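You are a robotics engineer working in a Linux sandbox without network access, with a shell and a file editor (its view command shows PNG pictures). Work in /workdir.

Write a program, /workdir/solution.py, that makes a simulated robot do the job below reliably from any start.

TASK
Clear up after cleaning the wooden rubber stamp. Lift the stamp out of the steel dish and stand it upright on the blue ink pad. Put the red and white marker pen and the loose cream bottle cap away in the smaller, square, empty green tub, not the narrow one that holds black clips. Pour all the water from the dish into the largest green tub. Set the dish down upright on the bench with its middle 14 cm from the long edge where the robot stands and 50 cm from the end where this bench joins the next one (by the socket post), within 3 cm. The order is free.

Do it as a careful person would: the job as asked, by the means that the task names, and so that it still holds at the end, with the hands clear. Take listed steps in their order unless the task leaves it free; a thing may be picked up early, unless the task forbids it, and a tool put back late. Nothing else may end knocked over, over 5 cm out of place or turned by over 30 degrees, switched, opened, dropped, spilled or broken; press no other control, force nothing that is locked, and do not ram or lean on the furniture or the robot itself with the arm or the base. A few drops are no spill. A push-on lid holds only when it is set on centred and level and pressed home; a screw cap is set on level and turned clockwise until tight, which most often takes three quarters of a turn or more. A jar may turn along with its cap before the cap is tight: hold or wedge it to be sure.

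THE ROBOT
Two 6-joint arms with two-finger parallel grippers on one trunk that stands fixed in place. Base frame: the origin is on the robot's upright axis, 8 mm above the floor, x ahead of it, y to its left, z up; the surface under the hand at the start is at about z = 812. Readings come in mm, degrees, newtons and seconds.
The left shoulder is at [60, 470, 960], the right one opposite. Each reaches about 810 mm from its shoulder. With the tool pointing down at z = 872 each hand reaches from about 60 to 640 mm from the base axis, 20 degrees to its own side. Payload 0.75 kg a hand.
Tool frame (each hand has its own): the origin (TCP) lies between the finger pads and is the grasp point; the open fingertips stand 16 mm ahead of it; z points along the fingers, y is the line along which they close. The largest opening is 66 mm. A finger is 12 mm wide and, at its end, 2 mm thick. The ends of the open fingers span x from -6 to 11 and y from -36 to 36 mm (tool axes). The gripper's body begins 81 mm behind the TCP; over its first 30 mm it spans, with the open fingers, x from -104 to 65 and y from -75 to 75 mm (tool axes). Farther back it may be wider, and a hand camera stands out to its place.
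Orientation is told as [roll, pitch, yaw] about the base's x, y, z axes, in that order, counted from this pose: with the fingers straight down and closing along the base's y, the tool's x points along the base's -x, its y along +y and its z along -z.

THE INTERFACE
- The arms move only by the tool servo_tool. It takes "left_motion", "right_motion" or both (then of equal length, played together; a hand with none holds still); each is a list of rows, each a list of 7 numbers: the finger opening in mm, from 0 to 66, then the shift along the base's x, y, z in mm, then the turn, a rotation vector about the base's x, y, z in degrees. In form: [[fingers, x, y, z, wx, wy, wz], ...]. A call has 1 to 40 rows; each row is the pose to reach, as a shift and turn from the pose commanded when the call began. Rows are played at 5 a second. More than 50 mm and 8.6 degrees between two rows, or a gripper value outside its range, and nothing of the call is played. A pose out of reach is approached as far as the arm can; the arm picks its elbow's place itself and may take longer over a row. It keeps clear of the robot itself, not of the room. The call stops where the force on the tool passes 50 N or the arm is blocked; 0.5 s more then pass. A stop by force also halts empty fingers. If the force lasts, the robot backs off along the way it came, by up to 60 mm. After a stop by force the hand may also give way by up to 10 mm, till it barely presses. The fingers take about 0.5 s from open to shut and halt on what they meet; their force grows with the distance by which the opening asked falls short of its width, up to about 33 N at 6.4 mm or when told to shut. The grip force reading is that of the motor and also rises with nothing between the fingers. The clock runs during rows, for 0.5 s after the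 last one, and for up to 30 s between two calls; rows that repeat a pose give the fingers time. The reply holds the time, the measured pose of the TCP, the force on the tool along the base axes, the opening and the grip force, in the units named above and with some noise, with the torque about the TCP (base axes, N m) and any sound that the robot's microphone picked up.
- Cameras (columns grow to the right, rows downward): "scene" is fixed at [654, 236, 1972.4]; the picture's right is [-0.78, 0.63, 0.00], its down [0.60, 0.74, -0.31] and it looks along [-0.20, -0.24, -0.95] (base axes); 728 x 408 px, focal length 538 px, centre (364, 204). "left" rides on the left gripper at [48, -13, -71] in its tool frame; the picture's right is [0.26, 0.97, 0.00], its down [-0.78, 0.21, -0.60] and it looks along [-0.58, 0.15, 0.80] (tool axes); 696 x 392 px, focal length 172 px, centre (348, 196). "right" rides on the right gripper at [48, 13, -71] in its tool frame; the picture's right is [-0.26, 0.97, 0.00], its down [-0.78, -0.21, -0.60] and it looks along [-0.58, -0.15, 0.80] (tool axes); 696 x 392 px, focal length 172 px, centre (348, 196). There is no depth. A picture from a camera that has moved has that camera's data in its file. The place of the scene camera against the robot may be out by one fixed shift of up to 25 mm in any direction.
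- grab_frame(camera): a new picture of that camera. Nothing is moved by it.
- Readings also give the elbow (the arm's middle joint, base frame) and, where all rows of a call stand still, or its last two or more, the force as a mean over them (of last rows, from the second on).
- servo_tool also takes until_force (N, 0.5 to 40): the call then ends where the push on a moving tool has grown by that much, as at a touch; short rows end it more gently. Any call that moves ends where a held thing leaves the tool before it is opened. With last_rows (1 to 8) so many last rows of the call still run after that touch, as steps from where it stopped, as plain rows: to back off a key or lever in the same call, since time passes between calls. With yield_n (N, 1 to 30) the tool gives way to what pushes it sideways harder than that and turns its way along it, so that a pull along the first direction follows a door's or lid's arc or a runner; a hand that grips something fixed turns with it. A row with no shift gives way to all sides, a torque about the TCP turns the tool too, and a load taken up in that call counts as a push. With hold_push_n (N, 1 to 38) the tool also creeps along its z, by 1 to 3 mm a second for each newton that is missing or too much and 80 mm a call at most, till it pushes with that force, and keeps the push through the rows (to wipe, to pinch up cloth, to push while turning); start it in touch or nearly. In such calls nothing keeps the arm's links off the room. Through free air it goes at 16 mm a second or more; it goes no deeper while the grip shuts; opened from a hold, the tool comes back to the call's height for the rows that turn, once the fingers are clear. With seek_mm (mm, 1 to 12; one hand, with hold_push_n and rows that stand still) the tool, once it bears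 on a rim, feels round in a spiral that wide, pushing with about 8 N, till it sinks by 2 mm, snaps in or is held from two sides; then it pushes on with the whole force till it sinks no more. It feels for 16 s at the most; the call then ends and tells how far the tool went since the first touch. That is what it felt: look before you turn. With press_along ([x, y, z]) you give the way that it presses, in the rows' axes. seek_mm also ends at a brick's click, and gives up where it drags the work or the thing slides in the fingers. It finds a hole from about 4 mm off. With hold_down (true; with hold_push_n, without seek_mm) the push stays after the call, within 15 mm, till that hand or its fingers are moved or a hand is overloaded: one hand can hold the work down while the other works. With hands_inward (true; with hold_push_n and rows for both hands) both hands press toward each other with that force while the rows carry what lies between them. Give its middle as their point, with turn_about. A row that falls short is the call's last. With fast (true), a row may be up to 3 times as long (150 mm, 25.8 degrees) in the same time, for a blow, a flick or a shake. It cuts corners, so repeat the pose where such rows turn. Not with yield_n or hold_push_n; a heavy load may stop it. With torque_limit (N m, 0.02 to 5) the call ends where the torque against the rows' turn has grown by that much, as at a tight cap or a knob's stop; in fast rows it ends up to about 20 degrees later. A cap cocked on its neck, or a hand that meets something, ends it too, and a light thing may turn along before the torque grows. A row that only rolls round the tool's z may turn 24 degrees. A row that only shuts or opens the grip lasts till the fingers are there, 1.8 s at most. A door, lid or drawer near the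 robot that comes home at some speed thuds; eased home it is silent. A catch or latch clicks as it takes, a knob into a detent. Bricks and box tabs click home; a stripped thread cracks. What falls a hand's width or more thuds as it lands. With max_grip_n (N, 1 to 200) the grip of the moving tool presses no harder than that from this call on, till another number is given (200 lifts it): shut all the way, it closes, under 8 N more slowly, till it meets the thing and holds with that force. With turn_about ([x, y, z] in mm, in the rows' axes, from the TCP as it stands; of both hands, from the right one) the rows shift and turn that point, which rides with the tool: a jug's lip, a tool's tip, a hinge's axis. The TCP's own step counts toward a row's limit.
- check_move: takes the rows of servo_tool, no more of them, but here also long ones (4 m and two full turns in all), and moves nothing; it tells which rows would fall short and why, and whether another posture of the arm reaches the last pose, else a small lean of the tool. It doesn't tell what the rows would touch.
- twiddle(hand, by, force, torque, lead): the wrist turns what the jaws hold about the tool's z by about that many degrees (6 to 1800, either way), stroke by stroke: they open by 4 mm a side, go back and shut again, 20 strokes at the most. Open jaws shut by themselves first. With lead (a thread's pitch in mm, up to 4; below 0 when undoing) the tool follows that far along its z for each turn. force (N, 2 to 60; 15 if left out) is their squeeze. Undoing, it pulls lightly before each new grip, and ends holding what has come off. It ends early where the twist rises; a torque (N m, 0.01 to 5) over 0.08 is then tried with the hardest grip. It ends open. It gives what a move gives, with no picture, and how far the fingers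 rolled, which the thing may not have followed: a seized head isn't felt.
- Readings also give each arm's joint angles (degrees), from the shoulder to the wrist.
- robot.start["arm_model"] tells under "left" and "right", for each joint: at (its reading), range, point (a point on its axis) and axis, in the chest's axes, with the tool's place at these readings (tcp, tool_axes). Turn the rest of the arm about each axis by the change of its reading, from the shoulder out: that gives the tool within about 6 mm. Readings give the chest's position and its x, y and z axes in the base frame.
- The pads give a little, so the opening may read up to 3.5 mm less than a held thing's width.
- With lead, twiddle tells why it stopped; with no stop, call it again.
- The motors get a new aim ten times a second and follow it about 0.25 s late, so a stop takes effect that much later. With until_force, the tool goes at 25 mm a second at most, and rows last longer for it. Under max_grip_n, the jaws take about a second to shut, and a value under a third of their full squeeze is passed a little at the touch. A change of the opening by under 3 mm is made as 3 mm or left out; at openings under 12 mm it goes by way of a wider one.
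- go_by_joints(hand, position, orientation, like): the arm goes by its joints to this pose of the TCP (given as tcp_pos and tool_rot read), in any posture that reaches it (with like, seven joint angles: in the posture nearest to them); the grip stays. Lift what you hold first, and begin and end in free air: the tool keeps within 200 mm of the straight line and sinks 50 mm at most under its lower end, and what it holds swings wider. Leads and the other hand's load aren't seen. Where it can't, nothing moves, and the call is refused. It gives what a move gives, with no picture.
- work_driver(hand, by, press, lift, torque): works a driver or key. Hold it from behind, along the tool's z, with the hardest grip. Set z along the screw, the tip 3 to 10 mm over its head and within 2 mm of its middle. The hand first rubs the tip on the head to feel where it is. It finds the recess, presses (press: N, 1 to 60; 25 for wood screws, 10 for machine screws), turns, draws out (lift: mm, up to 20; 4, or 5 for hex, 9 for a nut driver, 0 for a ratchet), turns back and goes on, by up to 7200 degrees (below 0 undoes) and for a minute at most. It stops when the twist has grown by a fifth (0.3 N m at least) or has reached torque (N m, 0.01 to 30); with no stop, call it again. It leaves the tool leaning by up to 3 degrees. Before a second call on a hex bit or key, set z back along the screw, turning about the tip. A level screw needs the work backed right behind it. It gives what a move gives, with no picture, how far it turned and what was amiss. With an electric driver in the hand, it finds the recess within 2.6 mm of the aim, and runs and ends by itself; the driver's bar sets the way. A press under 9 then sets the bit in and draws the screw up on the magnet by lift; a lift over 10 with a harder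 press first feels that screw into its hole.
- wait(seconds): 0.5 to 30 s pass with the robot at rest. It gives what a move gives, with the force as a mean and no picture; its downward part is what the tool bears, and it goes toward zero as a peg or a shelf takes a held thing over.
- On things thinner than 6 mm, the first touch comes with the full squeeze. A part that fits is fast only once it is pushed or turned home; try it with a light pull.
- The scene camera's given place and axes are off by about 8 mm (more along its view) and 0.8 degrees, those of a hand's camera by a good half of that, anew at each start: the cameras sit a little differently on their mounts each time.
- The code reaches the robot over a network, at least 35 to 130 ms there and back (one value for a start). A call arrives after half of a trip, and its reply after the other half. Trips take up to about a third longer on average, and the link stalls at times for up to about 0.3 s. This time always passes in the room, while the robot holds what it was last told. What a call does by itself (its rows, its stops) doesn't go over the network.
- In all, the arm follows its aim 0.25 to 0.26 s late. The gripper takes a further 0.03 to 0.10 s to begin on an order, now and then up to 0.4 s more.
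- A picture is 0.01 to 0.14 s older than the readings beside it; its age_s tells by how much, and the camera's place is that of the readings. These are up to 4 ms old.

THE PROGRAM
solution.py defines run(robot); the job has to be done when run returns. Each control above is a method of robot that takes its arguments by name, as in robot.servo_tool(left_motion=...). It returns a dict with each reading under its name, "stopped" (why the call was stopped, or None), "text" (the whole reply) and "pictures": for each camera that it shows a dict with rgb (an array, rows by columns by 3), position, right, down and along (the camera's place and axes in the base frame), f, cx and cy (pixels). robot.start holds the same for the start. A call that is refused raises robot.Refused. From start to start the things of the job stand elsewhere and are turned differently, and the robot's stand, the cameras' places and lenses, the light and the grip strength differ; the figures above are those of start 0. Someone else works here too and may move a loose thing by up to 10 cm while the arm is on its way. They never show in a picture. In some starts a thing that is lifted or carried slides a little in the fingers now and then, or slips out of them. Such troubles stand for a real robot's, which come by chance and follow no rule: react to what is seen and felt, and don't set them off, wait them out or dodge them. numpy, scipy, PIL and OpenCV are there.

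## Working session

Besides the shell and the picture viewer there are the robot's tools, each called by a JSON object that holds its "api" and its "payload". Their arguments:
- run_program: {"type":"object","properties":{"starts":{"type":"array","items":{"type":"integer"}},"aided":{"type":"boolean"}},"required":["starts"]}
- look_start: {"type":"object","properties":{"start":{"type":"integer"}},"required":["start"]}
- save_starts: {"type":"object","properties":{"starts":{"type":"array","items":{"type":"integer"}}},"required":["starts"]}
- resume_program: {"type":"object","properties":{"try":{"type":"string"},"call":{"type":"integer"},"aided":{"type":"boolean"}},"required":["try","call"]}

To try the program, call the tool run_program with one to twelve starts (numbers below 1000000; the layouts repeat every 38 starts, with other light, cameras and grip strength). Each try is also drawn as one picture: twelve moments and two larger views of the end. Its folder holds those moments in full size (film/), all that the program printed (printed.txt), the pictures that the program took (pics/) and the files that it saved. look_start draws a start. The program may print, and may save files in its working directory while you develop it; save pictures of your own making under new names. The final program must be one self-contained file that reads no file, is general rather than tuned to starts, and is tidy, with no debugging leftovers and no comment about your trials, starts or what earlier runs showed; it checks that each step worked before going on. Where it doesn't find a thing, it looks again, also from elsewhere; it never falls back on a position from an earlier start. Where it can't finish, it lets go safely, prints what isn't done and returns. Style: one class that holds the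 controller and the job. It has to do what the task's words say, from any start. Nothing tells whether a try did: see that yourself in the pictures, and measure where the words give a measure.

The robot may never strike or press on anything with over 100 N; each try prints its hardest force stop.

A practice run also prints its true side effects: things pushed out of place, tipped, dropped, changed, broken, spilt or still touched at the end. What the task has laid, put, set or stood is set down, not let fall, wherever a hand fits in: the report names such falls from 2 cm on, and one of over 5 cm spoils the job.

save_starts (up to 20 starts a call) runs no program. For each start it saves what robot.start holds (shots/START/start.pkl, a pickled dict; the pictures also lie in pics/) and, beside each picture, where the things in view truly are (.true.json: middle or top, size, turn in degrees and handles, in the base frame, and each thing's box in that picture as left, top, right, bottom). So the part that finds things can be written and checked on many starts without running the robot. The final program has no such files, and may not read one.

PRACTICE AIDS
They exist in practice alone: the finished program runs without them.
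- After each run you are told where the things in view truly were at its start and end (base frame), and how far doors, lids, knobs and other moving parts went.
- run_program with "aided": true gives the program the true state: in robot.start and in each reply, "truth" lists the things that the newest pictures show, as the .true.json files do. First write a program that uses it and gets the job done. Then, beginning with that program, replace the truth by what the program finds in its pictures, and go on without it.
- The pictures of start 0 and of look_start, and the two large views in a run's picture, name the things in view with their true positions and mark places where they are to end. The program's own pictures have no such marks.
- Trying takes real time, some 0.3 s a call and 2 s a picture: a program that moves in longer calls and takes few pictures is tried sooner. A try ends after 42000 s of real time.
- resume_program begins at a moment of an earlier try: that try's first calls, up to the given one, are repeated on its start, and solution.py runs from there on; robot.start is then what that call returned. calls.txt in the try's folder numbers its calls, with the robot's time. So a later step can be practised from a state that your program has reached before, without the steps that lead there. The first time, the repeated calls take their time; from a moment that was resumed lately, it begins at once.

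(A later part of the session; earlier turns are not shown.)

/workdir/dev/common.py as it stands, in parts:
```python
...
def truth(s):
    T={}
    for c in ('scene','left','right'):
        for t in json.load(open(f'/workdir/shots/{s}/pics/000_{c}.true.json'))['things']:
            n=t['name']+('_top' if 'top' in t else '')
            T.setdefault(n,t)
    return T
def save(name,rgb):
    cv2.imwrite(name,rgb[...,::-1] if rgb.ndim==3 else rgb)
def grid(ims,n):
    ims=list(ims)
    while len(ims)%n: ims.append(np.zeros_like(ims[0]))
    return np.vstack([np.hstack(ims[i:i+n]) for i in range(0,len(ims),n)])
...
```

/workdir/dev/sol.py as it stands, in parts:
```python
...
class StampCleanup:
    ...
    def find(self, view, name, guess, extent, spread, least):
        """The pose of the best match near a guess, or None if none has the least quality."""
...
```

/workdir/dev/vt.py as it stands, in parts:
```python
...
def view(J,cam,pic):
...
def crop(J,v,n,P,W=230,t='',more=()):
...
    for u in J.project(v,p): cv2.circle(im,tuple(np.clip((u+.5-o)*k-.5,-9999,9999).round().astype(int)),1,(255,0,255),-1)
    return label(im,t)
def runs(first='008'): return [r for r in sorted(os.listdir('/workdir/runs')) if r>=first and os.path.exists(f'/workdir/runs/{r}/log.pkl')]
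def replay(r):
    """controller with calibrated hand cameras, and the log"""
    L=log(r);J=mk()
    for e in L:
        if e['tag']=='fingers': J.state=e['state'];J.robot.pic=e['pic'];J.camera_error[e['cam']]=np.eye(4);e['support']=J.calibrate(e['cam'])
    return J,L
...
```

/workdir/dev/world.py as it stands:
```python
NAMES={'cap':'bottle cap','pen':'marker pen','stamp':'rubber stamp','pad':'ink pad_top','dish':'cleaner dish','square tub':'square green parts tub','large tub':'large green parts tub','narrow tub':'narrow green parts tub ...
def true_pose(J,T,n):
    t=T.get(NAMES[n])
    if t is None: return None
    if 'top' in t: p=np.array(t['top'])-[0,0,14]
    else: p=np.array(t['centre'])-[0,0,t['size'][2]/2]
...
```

```bash
cd /workdir && cat dev/src/5job.py dev/aided.py dev/world.py dev/build.py dev/vt.py dev/common.py
```

```text
    # ------------------------------------------------------------ handling

    def take(self, hand, name, plan):
        """Go to a thing, correct the approach by the hand's camera, and grip it."""
        grip = GRIPS[name]
        for _ in range(4):
            grasp, expected = plan(), self.things[name]
            if grasp is None:
                raise RuntimeError(f"the {name} is out of reach")
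            self.opening[hand] = WIDE_OPEN
            self.travel(hand, self.backed_off(expected @ grasp, STAND_OFF))
            self.survey()
            seen = self.look(hand, name, expected)
            if self.separation(seen, expected) > 45:
                continue
            self.settle(hand, self.backed_off(seen @ grasp, 28), 4)
            closer = self.look(hand, name, seen)
            if self.ground_distance(closer, seen) < 12:
                break
        else:
            raise RuntimeError(f"the {name} does not stay where it is seen")
        self.opening[hand] = grip.opening
        self.follow(hand, self.line(self.tool_pose(hand), closer @ grasp), 10, contact=True)
        self.note('at grasp', hand, closer @ grasp)
        self.set_fingers(hand, 0, max_grip_n=grip.force)
        self.held[hand] = SimpleNamespace(name=name, in_hand=np.linalg.inv(self.tool_pose(hand)) @ closer)
        self.check_hold(hand)

    def check_hold(self, hand):
        name = self.held[hand].name
        low, high = GRIPS[name].width
        if not low < self.state[f"{hand}_opening"] < high:
            raise RuntimeError(f"the {name} is not held")

    def lift(self, hand, rise, speed=14):
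        pose = self.tool_pose(hand)
        self.slide(hand, self.raised(hand, pose, pose[2, 3] + rise), speed)
        self.check_hold(hand)
        self.look_at_load(hand)

    def let_go(self, hand):
        load = self.held[hand]
        self.things[load.name] = self.tool_pose(hand) @ load.in_hand
        self.set_fingers(hand, GRIPS[load.name].release)
        self.held[hand] = None

    def best_landing(self, hand, landings):
        load = self.held[hand]
        self.things[load.name] = self.tool_pose(hand) @ load.in_hand
        costs = self.landing_cost(hand, load.name, np.linalg.inv(load.in_hand)[None], landings)[:, 0]
        if not np.isfinite(costs).any():
            raise RuntimeError(f"the place for the {load.name} is out of reach")
        return landings[costs.argmin()]

    def set_down(self, hand, landing):
        goal = landing @ np.linalg.inv(self.held[hand].in_hand)
        self.settle(hand, self.moved(goal, [0, 0, 14]))
        self.look_at_load(hand)
        self.lower_to_touch(hand, goal)
        self.note('at touch', hand, goal)
        self.let_go(hand)
        self.slide(hand, self.backed_off(self.tool_pose(hand), STAND_OFF))

    # ----------------------------------------------------------------- job

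    def stow(self, name):
        hand = "right"
        self.take(hand, name, lambda: self.plan_grasp(hand, name))
        self.lift(hand, 25)
        self.survey()
        above, inside = self.plan_release(hand)
        self.travel(hand, above, 26)
        self.survey()
        self.look(hand, "square tub", self.things["square tub"])
        self.slide(hand, inside)
        self.check_hold(hand)
        self.let_go(hand)
        del self.things[name]
        self.slide(hand, above)
        self.look(hand, "square tub", self.things["square tub"])

    def ink_stamp(self):
        hand = "right"

        def landings():
            return self.things["pad"] @ self.shift(z=PAD_HEIGHT) @ self.turn("z", [0, 180])

        self.take(hand, "stamp", lambda: self.plan_grasp(hand, "stamp", landings()))
        self.lift(hand, 60)
        self.survey()
        landing = self.best_landing(hand, landings())
        self.travel(hand, self.moved(landing, [0, 0, 35]) @ np.linalg.inv(self.held[hand].in_hand), 24, True)
        self.survey()
        self.look(hand, "pad", self.things["pad"])
        self.look_at_load(hand)
        self.set_down(hand, self.best_landing(hand, landings()))
        self.look(hand, "stamp", self.things["stamp"])

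    def empty_dish(self):
        hand = "left"
        landings = self.corner @ self.shift(DISH_FROM_EDGE, -DISH_FROM_SEAM) @ self.turn("z", np.arange(0, 360, 15))
        self.take(hand, "dish", lambda: self.plan_grasp(hand, "dish", landings, True))
        self.lift(hand, 25, 8)
        self.survey()
        path, _ = self.plan_pour(hand, self.held[hand])
        self.travel(hand, path[0], 16, True)
        self.survey()
        self.look_at_load(hand)
        self.follow(hand, path, 14)
        self.state = self.robot.wait(seconds=2)
        self.look_at_load(hand)
        self.follow(hand, path[::-1], 32)
        landing = self.best_landing(hand, landings)
        self.travel(hand, self.moved(landing, [0, 0, 35]) @ np.linalg.inv(self.held[hand].in_hand), 26, True)
        self.look_at_load(hand)
        self.set_down(hand, landing)
        self.look(hand, "dish", self.things["dish"])
import pickle, traceback
np.set_printoptions(suppress=True,linewidth=200)
class Spy:
    def __init__(s,robot):
        s.r=robot;s.start=robot.start;s.Refused=robot.Refused;s.T={};s.J=None;s.log=[];s.tag='';s.moves=[];s.see(robot.start,'start')
    def see(s,r,k):
        for t in r.get('truth') or []:
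            n=t['name']+('_top' if 'top' in t else '');o=s.T.get(n);s.T[n]=t
            c=lambda t:np.array(t.get('centre',t.get('top')))
            if o and n in NAMES.values() and np.linalg.norm(c(o)-c(t))>6 and not any(l and NAMES[l.name]==n for l in s.J.held.values()):
                print('   MOVED',n,c(o),'->',c(t),t.get('tilt'),'t',s.J.state['clock'])
        if r.get('stopped') or r.get('heard'): print('   ',k,r.get('clock'),'STOP',r.get('stopped'),'heard',r.get('heard'))
    def __getattr__(s,k):
        def f(**a):
            r=getattr(s.r,k)(**a);s.see(r,k)
            if k=='grab_frame':
                p=dict(r['pictures'][a['camera']]);p['rgb']=cv2.imencode('.png',p['rgb'])[1].tobytes();J=s.J
                s.log.append(dict(cam=a['camera'],pic=p,tag=s.tag,T=dict(s.T),state={k:v for k,v in J.state.items() if k not in('pictures','truth')},held={h:l and dict(vars(l)) for h,l in J.held.items()},things=dict(J.things)))
            return r
        return f
class Aided(StampCleanup):
    def grab(s,c,tag):
        s.robot.tag=tag;s.robot.grab_frame(camera=c)
    def note(s,what,h,goal):
        d,w=s.difference(goal,s.tool_pose(h));print('  ',s.state['clock'],what,d.round(1),w.round(1))
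    def survey(s):
        s.grab('scene','survey')
        for n in NAMES:
            p=true_pose(s,s.robot.T,n)
            if p is not None and n not in s.gone: s.things[n]=p
    def look(s,h,n,g):
        s.grab(h,'look '+n);s.things[n]=true_pose(s,s.robot.T,n);return s.things[n]
    def look_at_load(s,h):
        s.grab(h,'load '+s.held[h].name);t=s.robot.T[NAMES[s.held[h].name]];P=s.tool_pose(h)@s.held[h].in_hand@s.shift(z=t['size'][2]/2)
        print('  ',s.state['clock'],'load',s.held[h].name,s.state[h+'_opening'],s.state[h+'_grasp_force'],(t['centre']-P[:3,3]).round(),'tilt',t['tilt'],s.tilt(P).round())
def run(robot):
    spy=Spy(robot);J=spy.J=Aided(spy);J.gone=set()
    try:
        T=spy.T;b=T['black packing bench_top'];c=np.array(b['top']);v=np.array(T['bottle cap']['centre'])-c
        J.bench_height=c[2];J.corner=J.shift(*c)@J.turn('z',np.degrees(np.arctan2(v[1],v[0])-np.arctan2(500,-400)))@J.shift(-520,1000)
        J.survey()
        for h in SIDE:
            y=SHOULDER[h][1]
            J.grab(h,'start')
            J.travel(h,J.shift(480,y,1290)@J.turn('y',-75)@FINGERS_DOWN,40);J.grab(h,'fingers')
            for x,y,z,t,w in dict(left=[(400,330,1190,20,0),(290,480,1130,8,-10)],right=[(420,-300,1190,22,0),(340,-230,1200,18,14)])[h]:
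                J.travel(h,J.shift(x,y,z)@J.turn('y',-t)@J.turn('z',w)@FINGERS_DOWN,40);J.grab(h,'overview')
        for f in (lambda:(J.stow('pen'),J.gone.add('pen')),lambda:(J.stow('cap'),J.gone.add('cap')),J.ink_stamp,lambda:J.travel('right',J.home['right']),J.empty_dish,lambda:J.travel('left',J.home['left'])):
            for k in range(2):
                try: J.survey();f();break
                except RuntimeError as e:
                    print('TROUBLE',J.state['clock'],e)
                    for h in SIDE:
                        if J.held[h]:
                            print(J.tool_pose(h)[:3,3],J.state[h+'_opening']);J.held[h]=None;J.grab(h,'lost');J.set_fingers(h,50);print(J.tool_pose(h)[:3,3])
        J.survey();print('dish error',(J.things['dish']-J.corner@J.shift(140,-500))[:3,3].round())
    except Exception: traceback.print_exc()
    pickle.dump(spy.log,open('log.pkl','wb'))
NAMES={'cap':'bottle cap','pen':'marker pen','stamp':'rubber stamp','pad':'ink pad_top','dish':'cleaner dish','square tub':'square green parts tub','large tub':'large green parts tub','narrow tub':'narrow green parts tub'}
def true_pose(J,T,n):
    t=T.get(NAMES[n])
    if t is None: return None
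    if 'top' in t: p=np.array(t['top'])-[0,0,14]
    else: p=np.array(t['centre'])-[0,0,t['size'][2]/2]
    return J.shift(*p)@J.turn('z',t['yaw'])@{'narrow tub':J.turn('z',90)}.get(n,np.eye(4))
import glob,sys
src=''.join(open(f).read() for f in sorted(glob.glob('/workdir/dev/src/*.py')))
open('/workdir/dev/sol.py','w').write(src)
if len(sys.argv)>1:
    open('/workdir/solution.py','w').write(src+''.join('\n\n'+open('/workdir/dev/'+a).read() for a in sys.argv[1:] if a!='final'))
from common import *
from sol import *
import time,os,sys
exec(open('/workdir/dev/world.py').read())
np.set_printoptions(linewidth=220,suppress=True)
class Fake:
    def __init__(s,start): s.start=start;s.pic=None
    def grab_frame(s,camera): return dict(pictures={camera:s.pic})
def mk(s=0):
    return StampCleanup(Fake(load(s)))
def view(J,cam,pic):
    J.robot.pic=pic;v=J.picture(cam);v.raw=pic['rgb'];return v
def draw(J,v,im,n,P,col=(255,0,255),k=1,o=(0,0)):
    p,_=J.outline(v,J.shape(n),P,60)
    for u in J.project(v,p): cv2.circle(im,tuple(np.clip(((u+.5-o)*k-.5),-9999,9999).round().astype(int)),0 if k<2 else 1,col,-1)
def crop(J,v,n,P,W=230,t='',more=()):
    p=J.project(v,J.apply(P,np.vstack(J.shape(n).parts))).clip(-60,[760,450]);c=(p.min(0)+p.max(0))/2;r=max((p.max(0)-p.min(0)).max()*.6,18);k=W/(2*r);o=c+.5-r
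    im=cv2.warpAffine(v.raw,np.array([[k,0,(.5-o[0])*k-.5],[0,k,(.5-o[1])*k-.5]]),(W,W),flags=cv2.INTER_CUBIC)
    p,_=J.outline(v,J.shape(n),P,60)
    for u in J.project(v,p): cv2.circle(im,tuple(np.clip((u+.5-o)*k-.5,-9999,9999).round().astype(int)),1,(255,0,255),-1)
    return label(im,t)
def runs(first='008'): return [r for r in sorted(os.listdir('/workdir/runs')) if r>=first and os.path.exists(f'/workdir/runs/{r}/log.pkl')]
def replay(r):
    """controller with calibrated hand cameras, and the log"""
    L=log(r);J=mk()
    for e in L:
        if e['tag']=='fingers': J.state=e['state'];J.robot.pic=e['pic'];J.camera_error[e['cam']]=np.eye(4);e['support']=J.calibrate(e['cam'])
    return J,L
def tune(n,make,x,data,spread):
    x=np.array(x,float);J=mk()
    def sc(x):
        LOOKS[n]=(LOOKS[n][0],make(*x));P=J.shape(n);return np.mean([J.fit(v,P,p,spread,3)[1] for v,p in data])
    b=b0=sc(x)
    for st in(2,1,.5,.25):
        for i in range(len(x)):
            for d in(st,-st):
                for _ in range(4):
                    y=x.copy();y[i]+=d;c=sc(y)
                    if c<=b: break
                    x,b=y,c
    sc(x);print(n,len(data),x,round(b0,3),round(b,3))
def mapped(r,verbose=False):
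    J,L=replay(r);E=[L[0]]+[e for e in L if e['tag']=='overview']+[e for e in L if e['tag']=='start'];V=[view(J,e['cam'],e['pic']) for e in E]
    T=dict(E[-3]['T']);T.update(L[0]['T'])
    for n in SURE:
        ok=J.discover(V,n)
        if verbose: print(n[:3],'%.2f'%J.quality if ok else '--',end=' ')
    J.register(V);return J,L,V,T
import pickle, json, numpy as np, cv2, glob
def load(s):
    return pickle.load(open(f'/workdir/shots/{s}/start.pkl','rb'))
def truth(s):
    T={}
    for c in ('scene','left','right'):
        for t in json.load(open(f'/workdir/shots/{s}/pics/000_{c}.true.json'))['things']:
            n=t['name']+('_top' if 'top' in t else '')
            T.setdefault(n,t)
    return T
def save(name,rgb):
    cv2.imwrite(name,rgb[...,::-1] if rgb.ndim==3 else rgb)
def grid(ims,n):
    ims=list(ims)
    while len(ims)%n: ims.append(np.zeros_like(ims[0]))
    return np.vstack([np.hstack(ims[i:i+n]) for i in range(0,len(ims),n)])
def proj(c,P):
    d=np.asarray(P,float)-np.array(c['position'])
    z=d@np.array(c['along'])
    return np.stack([c['cx']+c['f']*(d@np.array(c['right']))/z,c['cy']+c['f']*(d@np.array(c['down']))/z],-1)
def back(c,uv,z):
    uv=np.asarray(uv,float)
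    r=np.array(c['along'])+((uv[...,0:1]-c['cx'])*np.array(c['right'])+(uv[...,1:2]-c['cy'])*np.array(c['down']))/c['f']
    p=np.array(c['position'])
    return p+r*((z-p[2])/r[...,2:3])
def bench(T):
    """true corner (edge x seam), yaw matrix, z; yaw refined from the cap's fixed place"""
    b=T['black packing bench_top'];c=np.array(b['top'][:2]);v=np.array(T['bottle cap']['centre'][:2])-c
    a=np.arctan2(v[1],v[0])-np.arctan2(500,-400)
    R=np.array([[np.cos(a),-np.sin(a)],[np.sin(a),np.cos(a)]])
    return c+R@[-520,1000],R,b['top'][2]
def log(run):
    L=pickle.load(open(f'/workdir/runs/{run}/log.pkl','rb'))
    for e in L:
        e['pic']['rgb']=cv2.imdecode(np.frombuffer(e['pic']['rgb'],np.uint8),1)
    return L
def label(im,t,y=14):
    im=np.ascontiguousarray(im).copy();cv2.putText(im,t,(4,y),0,.5,(255,255,0),1);return im
```

View /workdir/start0/pics/000_scene.png

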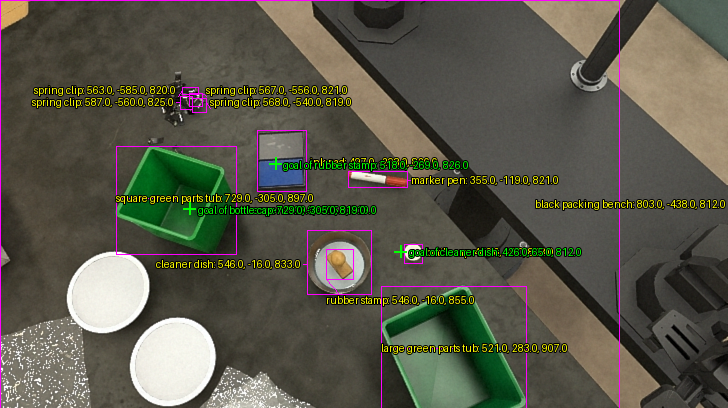

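```bash
cd /workdir && ls runs runs/009_start43 && cat dev/plantest.py dev/t14.py dev/t12.py dev/t11.py dev/t10.py && python3 -c "
import sys;sys.path.insert(0,'dev')
from common import *
T=truth(0)
for k,t in T.items(): print(k,{a:b for a,b in t.items() if a not in('name','box')})
"
```

```text
runs:
003_start6
004_start0
005_start0
006_start0
007_start0
008_start1
008_start2
008_start3
008_start4
009_start43
009_start44
009_start45
009_start46
009_start47
009_start48

runs/009_start43:
calls.txt
film
film.png
log.pkl
pics
printed.txt
solution.py
from common import *
from sol import *
import time
exec(open('world.py').read())
np.set_printoptions(linewidth=200,suppress=True)
def setup(s):
    J=StampCleanup(SimpleNamespace(start=load(s)));T=truth(s)
    o,R,z=bench(T);J.bench_height=z
    for n in NAMES:
        p=true_pose(J,T,n)
        if p is not None: J.things[n]=p
    J.corner=J.shift(*o,z)@J.turn('z',np.degrees(np.arctan2(R[1,0],R[0,0])))
    return J
def desc(J,h,P,n):
    return f"t{180-J.tilt(P):.0f}{'c' if P[2,0]<=0.01 else 'B'} m{J.joint_margin(J.joints_of_pose(h,P)):.0f} c{J.clearance(h,P[None],GRIPS[n].opening,touch=(n,'bench'))[0]:.0f}"
def rt(J,h,a,b,level=False):
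    try: return f"^{J.route(h,a,b,level)[:,2,3].max()-max(a[2,3],b[2,3]):.0f}"
    except RuntimeError: return '^FAIL'
if __name__=='__main__':
  for s in range(38):
    J=setup(s);out=[];t0=time.time();h='right';cur=J.home[h]
    for n in('pen','cap'):
        g=J.plan_grasp(h,n)
        if g is None: out.append(n+' NONE');J.things.pop(n);continue
        P=J.things[n]@g;o=n+' '+rt(J,h,cur,J.backed_off(P,60))+desc(J,h,P,n)
        J.held[h]=SimpleNamespace(name=n,in_hand=np.linalg.inv(g))
        a,b=J.plan_release(h);o+=' '+rt(J,h,J.backed_off(P,30),a)+f" z{b[2,3]-J.bench_height-170:.0f}";cur=a
        J.held[h]=None;J.things.pop(n);out.append(o)
    L=J.things['pad']@J.shift(z=14)@J.turn('z',[0,180])
    g=J.plan_grasp(h,'stamp',L)
    if g is None: out.append('stamp NONE')
    else:
        P=J.things['stamp']@g;Q=L[J.landing_cost(h,'stamp',g[None],L).argmin()]@g;o='st '+rt(J,h,cur,J.backed_off(P,60))
        J.held[h]=SimpleNamespace(name='stamp',in_hand=np.linalg.inv(g))
        out.append(o+desc(J,h,P,'stamp')+rt(J,h,J.raised(h,P,P[2,3]+60),J.moved(Q,[0,0,30]),True)+' '+desc(J,h,Q,'stamp'))
    J.things['stamp']=L[0];h='left'
    L=J.corner@J.shift(140,-500)@J.turn('z',np.arange(0,360,15))
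    g=J.plan_grasp(h,'dish',L,True)
    if g is None: out.append('dish NONE')
    else:
        P=J.things['dish']@g;Q=L[J.landing_cost(h,'dish',g[None],L).argmin()]@g;o='di '+rt(J,h,J.home[h],J.backed_off(P,60))
        J.held[h]=SimpleNamespace(name='dish',in_hand=np.linalg.inv(g));path,c=J.plan_pour(h,J.held[h])
        out.append(o+desc(J,h,P,'dish')+rt(J,h,J.raised(h,P,P[2,3]+25),path[0],True)+f' pour{c:.0f}'+rt(J,h,path[0],J.moved(Q,[0,0,30]),True)+' '+desc(J,h,Q,'dish'))
    print(s,' | '.join(out),f'{time.time()-t0:.0f}s')
from vt import *
ims=[]
for r in runs('009'):
    J,L,V,T=mapped(r);o=[]
    for i,e in enumerate(L):
        H=[(h,l) for h,l in e['held'].items() if l]
        if not H: continue
        h,l=H[0];tg={'pen':'square tub','cap':'square tub','stamp':'pad','dish':'large tub'}[l['name']];J.state=e['state'];v=view(J,e['cam'],e['pic'])
        near=J.ground_distance(J.tool_pose(h),J.things[tg])<(170 if tg=='large tub' else 90)
        if e['cam']=='scene':
            if near: J.find(v,tg,J.things[tg],130,'level',0);o.append('| %s S%.2f'%(l['name'],J.quality))
            continue
        if near:
            p,s=J.fit(v,J.shape(tg),J.things[tg],'near',16);o.append('H%.2f%s'%(s,(p-J.things[tg])[:3,3].round().astype(int)))
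            if tg=='pad' and e['tag']!='look pad': im=crop(J,v,tg,p,230,'%.2f'%s)
        if e['tag'].startswith('load'):
            g=J.tool_pose(h)@l['in_hand'];p,s=J.fit(v,J.shape(l['name']),g,'loose',12);o.append('L%.2f'%s)
            if l['name']=='dish' and near and J.tilt(g)<10: im2=crop(J,v,'dish',p,230,'%.2f'%s)
    print(r[9:],*o);ims+=[im,im2]
save('../tmp/a.png',grid(ims[::2]+ims[1::2],6))
from vt import *
J=mk()
for r,J.things,J.bench_height,V,o,R in pickle.load(open('../tmp/mapped.pkl','rb')):
    for v in V: v.rgb=v.rgb.astype(np.float32)
    t0=time.time();e=J.find_edge(V);d=J.dbg.max(0);k=d.argmax();print('%.2f %.2f'%(d[k],d[abs(np.arange(len(d))-k)>10].max()),end=' ');c=J.find_seam(V,e);d=J.dbg.copy();k=d.argmax();m=d.max();d[max(k-20,0):k+20]=0;t1=time.time();each=[]
    for v in V:
        x=J.find_seam([v],e);each.append('%s%.2f@%s'%(v.camera[0],J.dbg.max(),'-' if x is None else round((x[:2,3]-o)@R[:,1])))
    print(r,((c@J.shift(140,-500))[:2,3]-o-R@[140,-500]).round(),round(J.yaw(c)-np.degrees(np.arctan2(R[1,0],R[0,0])),1),'%.2f %.2f %.1fs'%(m,d.max(),t1-t0),*each)
from vt import *
ims=[];C=[]
for r in runs():
    J,L,V,T=mapped(r);o,R,z=bench(T)
    for v in V: v.colours={'green':v.colours['green']}
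    C.append((r,J.things,J.bench_height,V,o,R))
    X,Y=np.meshgrid(np.arange(-20,300,1.5),np.arange(-100,100,1.5),indexing='ij');P=np.dstack([np.dstack([X,Y])@R.T+o,X*0+J.bench_height])
    W=[v for v in V if v.camera!='right'];W=(W+W[-1:])[:4]
    ims.append(np.vstack([np.clip(np.nan_to_num(J.sample(v,v.rgb.astype(np.float32),P))*2,0,255).astype(np.uint8) for v in W]))
save('../tmp/a.png',np.hstack(ims));pickle.dump(C,open('../tmp/mapped.pkl','wb'))
from vt import *
ims=[]
for r in runs():
    t0=time.time();J,L,V,T=mapped(r,True);o,R,z=bench(T)
    print('\n',r,'dz %.0f'%(J.bench_height-z),*[(J.things[n]-true_pose(J,T,n))[:2,3].round().astype(int) for n in J.things if NAMES[n] in T],[len(s[0]) for s in J.dbg[1]],'cost %.0f max %.1f %.0fs'%(J.dbg[0].cost,abs(J.dbg[0].fun).max(),time.time()-t0))
    X,Y=np.meshgrid(np.arange(-20,300,1.5),np.arange(-100,100,1.5),indexing='ij');P=np.dstack([np.dstack([X,Y])@R.T+o,X*0+J.bench_height])
    ims.append(np.vstack([np.clip(np.nan_to_num(J.sample(v,v.rgb.astype(np.float32),P))*2,0,255).astype(np.uint8) for v in V if v.camera!='right']))
save('../tmp/a.png',np.hstack(ims))
rubber stamp {'centre': [546.0, -16.0, 855.0], 'size': [62.0, 32.0, 78.0], 'yaw': 90.0, 'tilt': 0, 'foot_top_z': [816.0, 894.0], 'handles': [[546.0, -16.0, 877.0]]}
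ink pad_top {'top': [518.0, -269.0, 826.0], 'size': [96.0, 58.0], 'yaw': 145.0}
marker pen {'centre': [355.0, -119.0, 821.0], 'size': [135.0, 20.0, 18.0], 'yaw': 131.0, 'tilt': 0, 'foot_top_z': [812.0, 830.0]}
square green parts tub {'centre': [729.0, -305.0, 897.0], 'size': [160.0, 150.0, 170.0], 'yaw': 123.0, 'tilt': 0, 'foot_top_z': [812.0, 982.0]}
bottle cap {'centre': [406.0, 65.0, 823.0], 'size': [37.0, 37.0, 22.0], 'yaw': 90.0, 'tilt': 0, 'foot_top_z': [812.0, 834.0]}
cleaner dish {'centre': [546.0, -16.0, 833.0], 'size': [136.0, 133.0, 43.0], 'yaw': 90.0, 'tilt': 0, 'foot_top_z': [812.0, 855.0]}
large green parts tub {'centre': [521.0, 283.0, 907.0], 'size': [225.0, 165.0, 190.0], 'yaw': -105.0, 'tilt': 0, 'foot_top_z': [812.0, 1002.0]}
black packing bench_top {'top': [803.0, -438.0, 812.0], 'size': [1960.0, 1000.0], 'yaw': 90.0}
spring clip {'centre': [568.0, -540.0, 819.0], 'size': [36.0, 14.0, 9.0], 'yaw': 27.0, 'tilt': 19, 'foot_top_z': [812.0, 827.0]}
ink pad {'centre': [497.0, -298.0, 820.0], 'size': [110.0, 144.0, 16.0], 'yaw': 145.0, 'tilt': 0, 'foot_top_z': [812.0, 828.0]}
```

```bash
cd /workdir/dev && cat t4.py && cat > t15.py <<'EOF'
from vt import *
ims=[]
for r in runs('009'):
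    J,L=replay(r)
    S=[e for e in L if e['cam']=='scene'];H=[e for e in L if e['tag']=='look dish']
    full=[e for e in S if e['state']['clock']<H[0]['state']['clock']-1][-1]
    for e in (full,S[-1],H[0],H[-1]):
        v=view(J,e['cam'],e['pic']);g=true_pose(J,e['T'],'dish');p=J.find(v,'dish',g,50,'far' if e['cam']=='scene' else 'near',0)
        ims.append(crop(J,v,'dish',p,200,'%.2f'%J.quality))
save('../tmp/a.png',grid(ims[0::4]+ims[1::4]+ims[2::4]+ims[3::4],6))
for s in range(38):
    T=truth(s);print(s,[T[NAMES[n]].get('tilt') if NAMES[n] in T else None for n in('cap','pen','stamp')],end=' ')
EOF
python3 build.py && python3 t15.py; cat ../runs/009_start43/printed.txt; grep -B2 -A2 MOVED ../runs/008_start4/printed.txt | head -20
```

```text
from vt import *
R={n:[] for n in NAMES};bad=[]
for s in range(0,38):
    J=mk(s);T=truth(s);v=view(J,'scene',J.state['pictures']['scene'])
    for n in NAMES:
        t0=time.time();C=J.scan(v,n,J.shift(520,80,820),(320,640));t1=time.time()
        F=[(*J.fit(v,J.shape(n),p,'scene'),sc) for p,sc in C];t=true_pose(J,T,n)
        if t is None: continue
        good=[f for f in F if J.ground_distance(f[0],t)<48];wrong=[f for f in F if J.ground_distance(f[0],t)>=48]
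        k=lambda f:f[1]*f[2]
        g=max(good,key=k,default=(t,0,0));w=max(wrong,key=k,default=(t,0,0))
        R[n].append([s,g[1],g[2],w[1],w[2],t1-t0,time.time()-t1])
        if k(g)<k(w)+.15: bad+=[crop(J,v,n,g[0],170,f'{s}{n[:5]} {g[1]:.2f} {g[2]:.2f}'),crop(J,v,n,w[0],170,f'X {w[1]:.2f} {w[2]:.2f}')]
for n in R:
    A=np.array(R[n]);print(n,'min',A.min(0)[1:3].round(2),'med',np.median(A,0)[1:].round(2),'max',A.max(0)[3:5].round(2))
print(len(bad));save('../tmp/a.png',grid(bad[:48],8))
0 [0, 0, 0] 1 [0, 0, 0] 2 [0, 0, 0] 3 [0, 0, 0] 4 [0, 0, 0] 5 [0, 0, 0] 6 [0, 0, 0] 7 [0, 0, 0] 8 [0, 0, 0] 9 [0, 0, 0] 10 [0, 0, 0] 11 [0, 0, 0] 12 [0, 0, 0] 13 [0, 0, 0] 14 [0, 0, 0] 15 [0, 0, 0] 16 [0, 0, 0] 17 [0, 0, 0] 18 [0, 0, 0] 19 [0, 0, 0] 20 [0, 0, 0] 21 [0, 0, 0] 22 [0, 0, 0] 23 [0, 0, 0] 24 [0, 0, 0] 25 [0, 0, 0] 26 [0, 0, 0] 27 [0, 0, 0] 28 [0, 0, 0] 29 [0, 0, 0] 30 [0, 0, 0] 31 [0, 0, 0] 32 [0, 0, 0] 33 [0, 0, 0] 34 [0, 0, 0] 35 [0, 0, 0] 36 [0, 0, 0] 37 [0, 0, 0]    MOVED marker pen [321. 122. 829.] -> [282.  72. 830.] 55 t 16.0
   27.6 at grasp [-1.4 -1.2  5.2] [-0.1  0.3  0.4]
   MOVED marker pen [281.  72. 830.] -> [275.  73. 830.] 50 t 27.6
   30.7 load pen 15.7 21.4 [-6.  1. -1.] tilt 50 0.0
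    servo_tool 45.6 STOP None heard thud
   57.8 at grasp [-1.4  0.3  6.5] [ 0.5 -0.1  0.4]
   61.1 load cap 35.7 21.6 [-5.  4. -0.] tilt 1 0.0
    servo_tool 71.7 STOP None heard thud
   81.2 at grasp [0.4 0.9 2. ] [ 0.6 -0.2  0. ]
   MOVED rubber stamp [517.  60. 863.] -> [511.  63. 864.] 4 t 81.2
   84.9 load stamp 26.6 22.3 [-5.  3.  1.] tilt 4 0.0
   90.3 load stamp 26.6 21.7 [-8. -2. -2.] tilt 2 1.0
   92.3 load stamp 26.6 22.0 [-9. -1. -1.] tilt 1 0.0
   95.7 at touch [2.8 1.5 0.2] [ 1.1 -0.9 -0.5]
   113.4 at grasp [-2.  -0.7 -1.3] [-0.1  0.6 -0.2]
   MOVED cleaner dish [517.  60. 842.] -> [516.  69. 842.] 0 t 113.4
   116.9 load dish 2.4 22.0 [-0. 10. -1.] tilt 2 1.0
   123.5 load dish 2.4 22.2 [-5.  7. -3.] tilt 2 1.0
   136.0 load dish 2.4 22.0 [1. 7. 2.] tilt 108 108.0
   145.6 load dish 2.4 22.5 [-7.  8. -2.] tilt 2 0.0
   147.2 load dish 2.4 22.0 [-7.  9. -2.] tilt 2 0.0
   149.2 at touch [-1.  -1.4  0.5] [-0.6 -0.1 -0.1]
dish error [-8.  8.  0.]
    servo_tool 42.3 STOP None heard thud
   52.5 at grasp [1.1 1.1 1.8] [ 0.5 -0.2 -0.2] [[0.2, 2.2, 2.3, -0.6], [-0.0, -0.5, 0.2, -1.1]]
   MOVED bottle cap [450. 118. 823.] -> [457. 112. 823.] 0 t 52.5
   56.0 load cap 36.4 19.3 [ 7. -5.  1.] tilt 0 0.0
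    servo_tool 67.2 STOP None heard thud
   81.5 at grasp [-0.  -1.3 -0.6] [-0.2 -0.3 -0.6] [[0.2, 3.3, 1.5, 0.4], [0.0, -0.1, 0.2, -0.8]]
   MOVED rubber stamp [584.  26. 855.] -> [589.  17. 855.] 0 t 81.5
   85.4 load stamp 27.6 25.0 [  5. -10.  -0.] tilt 0 1.0
   90.8 load stamp 27.6 24.8 [-6. -9. -4.] tilt 4 0.0
   94.6 at touch [2.4 0.2 4.5] [ 0.4 -1.3 -0.1] [[0.4, 3.0, 1.7, 0.7], [0.0, -0.0, -0.2, -0.9]]
   MOVED large green parts tub [552. 327. 907.] -> [604. 313. 907.] 0 t 101.9
   MOVED cleaner dish [583.  27. 834.] -> [594.  17. 834.] 0 t 109.9
   111.7 at grasp [ 4.8 -3.1 23. ] [-1.3 -2.2  0.3] [[0.3, 1.1, 1.5, -0.5], [-0.0, -0.4, 0.8, -0.3]]
   MOVED cleaner dish [594.  17. 834.] -> [607.   2. 834.] 0 t 111.7
TROUBLE 113.4 the dish is not held e: [-9.7, 1.2, -11.2]; right_mean force: [-8.95, 1.25, -10.74]; right_moment: [-0.1, -0.37, -0.06]; right_opening: 49.6; right_grasp_force: 0.0; right_joint angles: [-0.2, -19.4, 0.0, 90.0, -0.2, 108.8, 0.0]; right_elbow: [17.1, -470.0, 1263.2]; left joints allow a turn about the tool's z of: [200.0, -150.0]; chest position: [0.0, 0.1, 960.0]; chest axes: [[1.0, 0.0, 0.0], [0.0, 1.0, 0.0], [0.0, 0.0, 1.0]]
[529.3  51.8 847.7] 0.0
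[529.5  51.5 847.7]
   MOVED cleaner dish [607.   2. 834.] -> [618.  -8. 834.] 0 t 122.0
   123.8 at grasp [ 4.9 -3.8 22.1] [-1.5 -2.1 -0. ] [[0.3, 1.1, 1.6, -0.3], [-0.0, -0.4, 0.8, -0.3]]
   MOVED cleaner dish [618.  -8. 834.] -> [626. -16. 834.] 0 t 123.8
```

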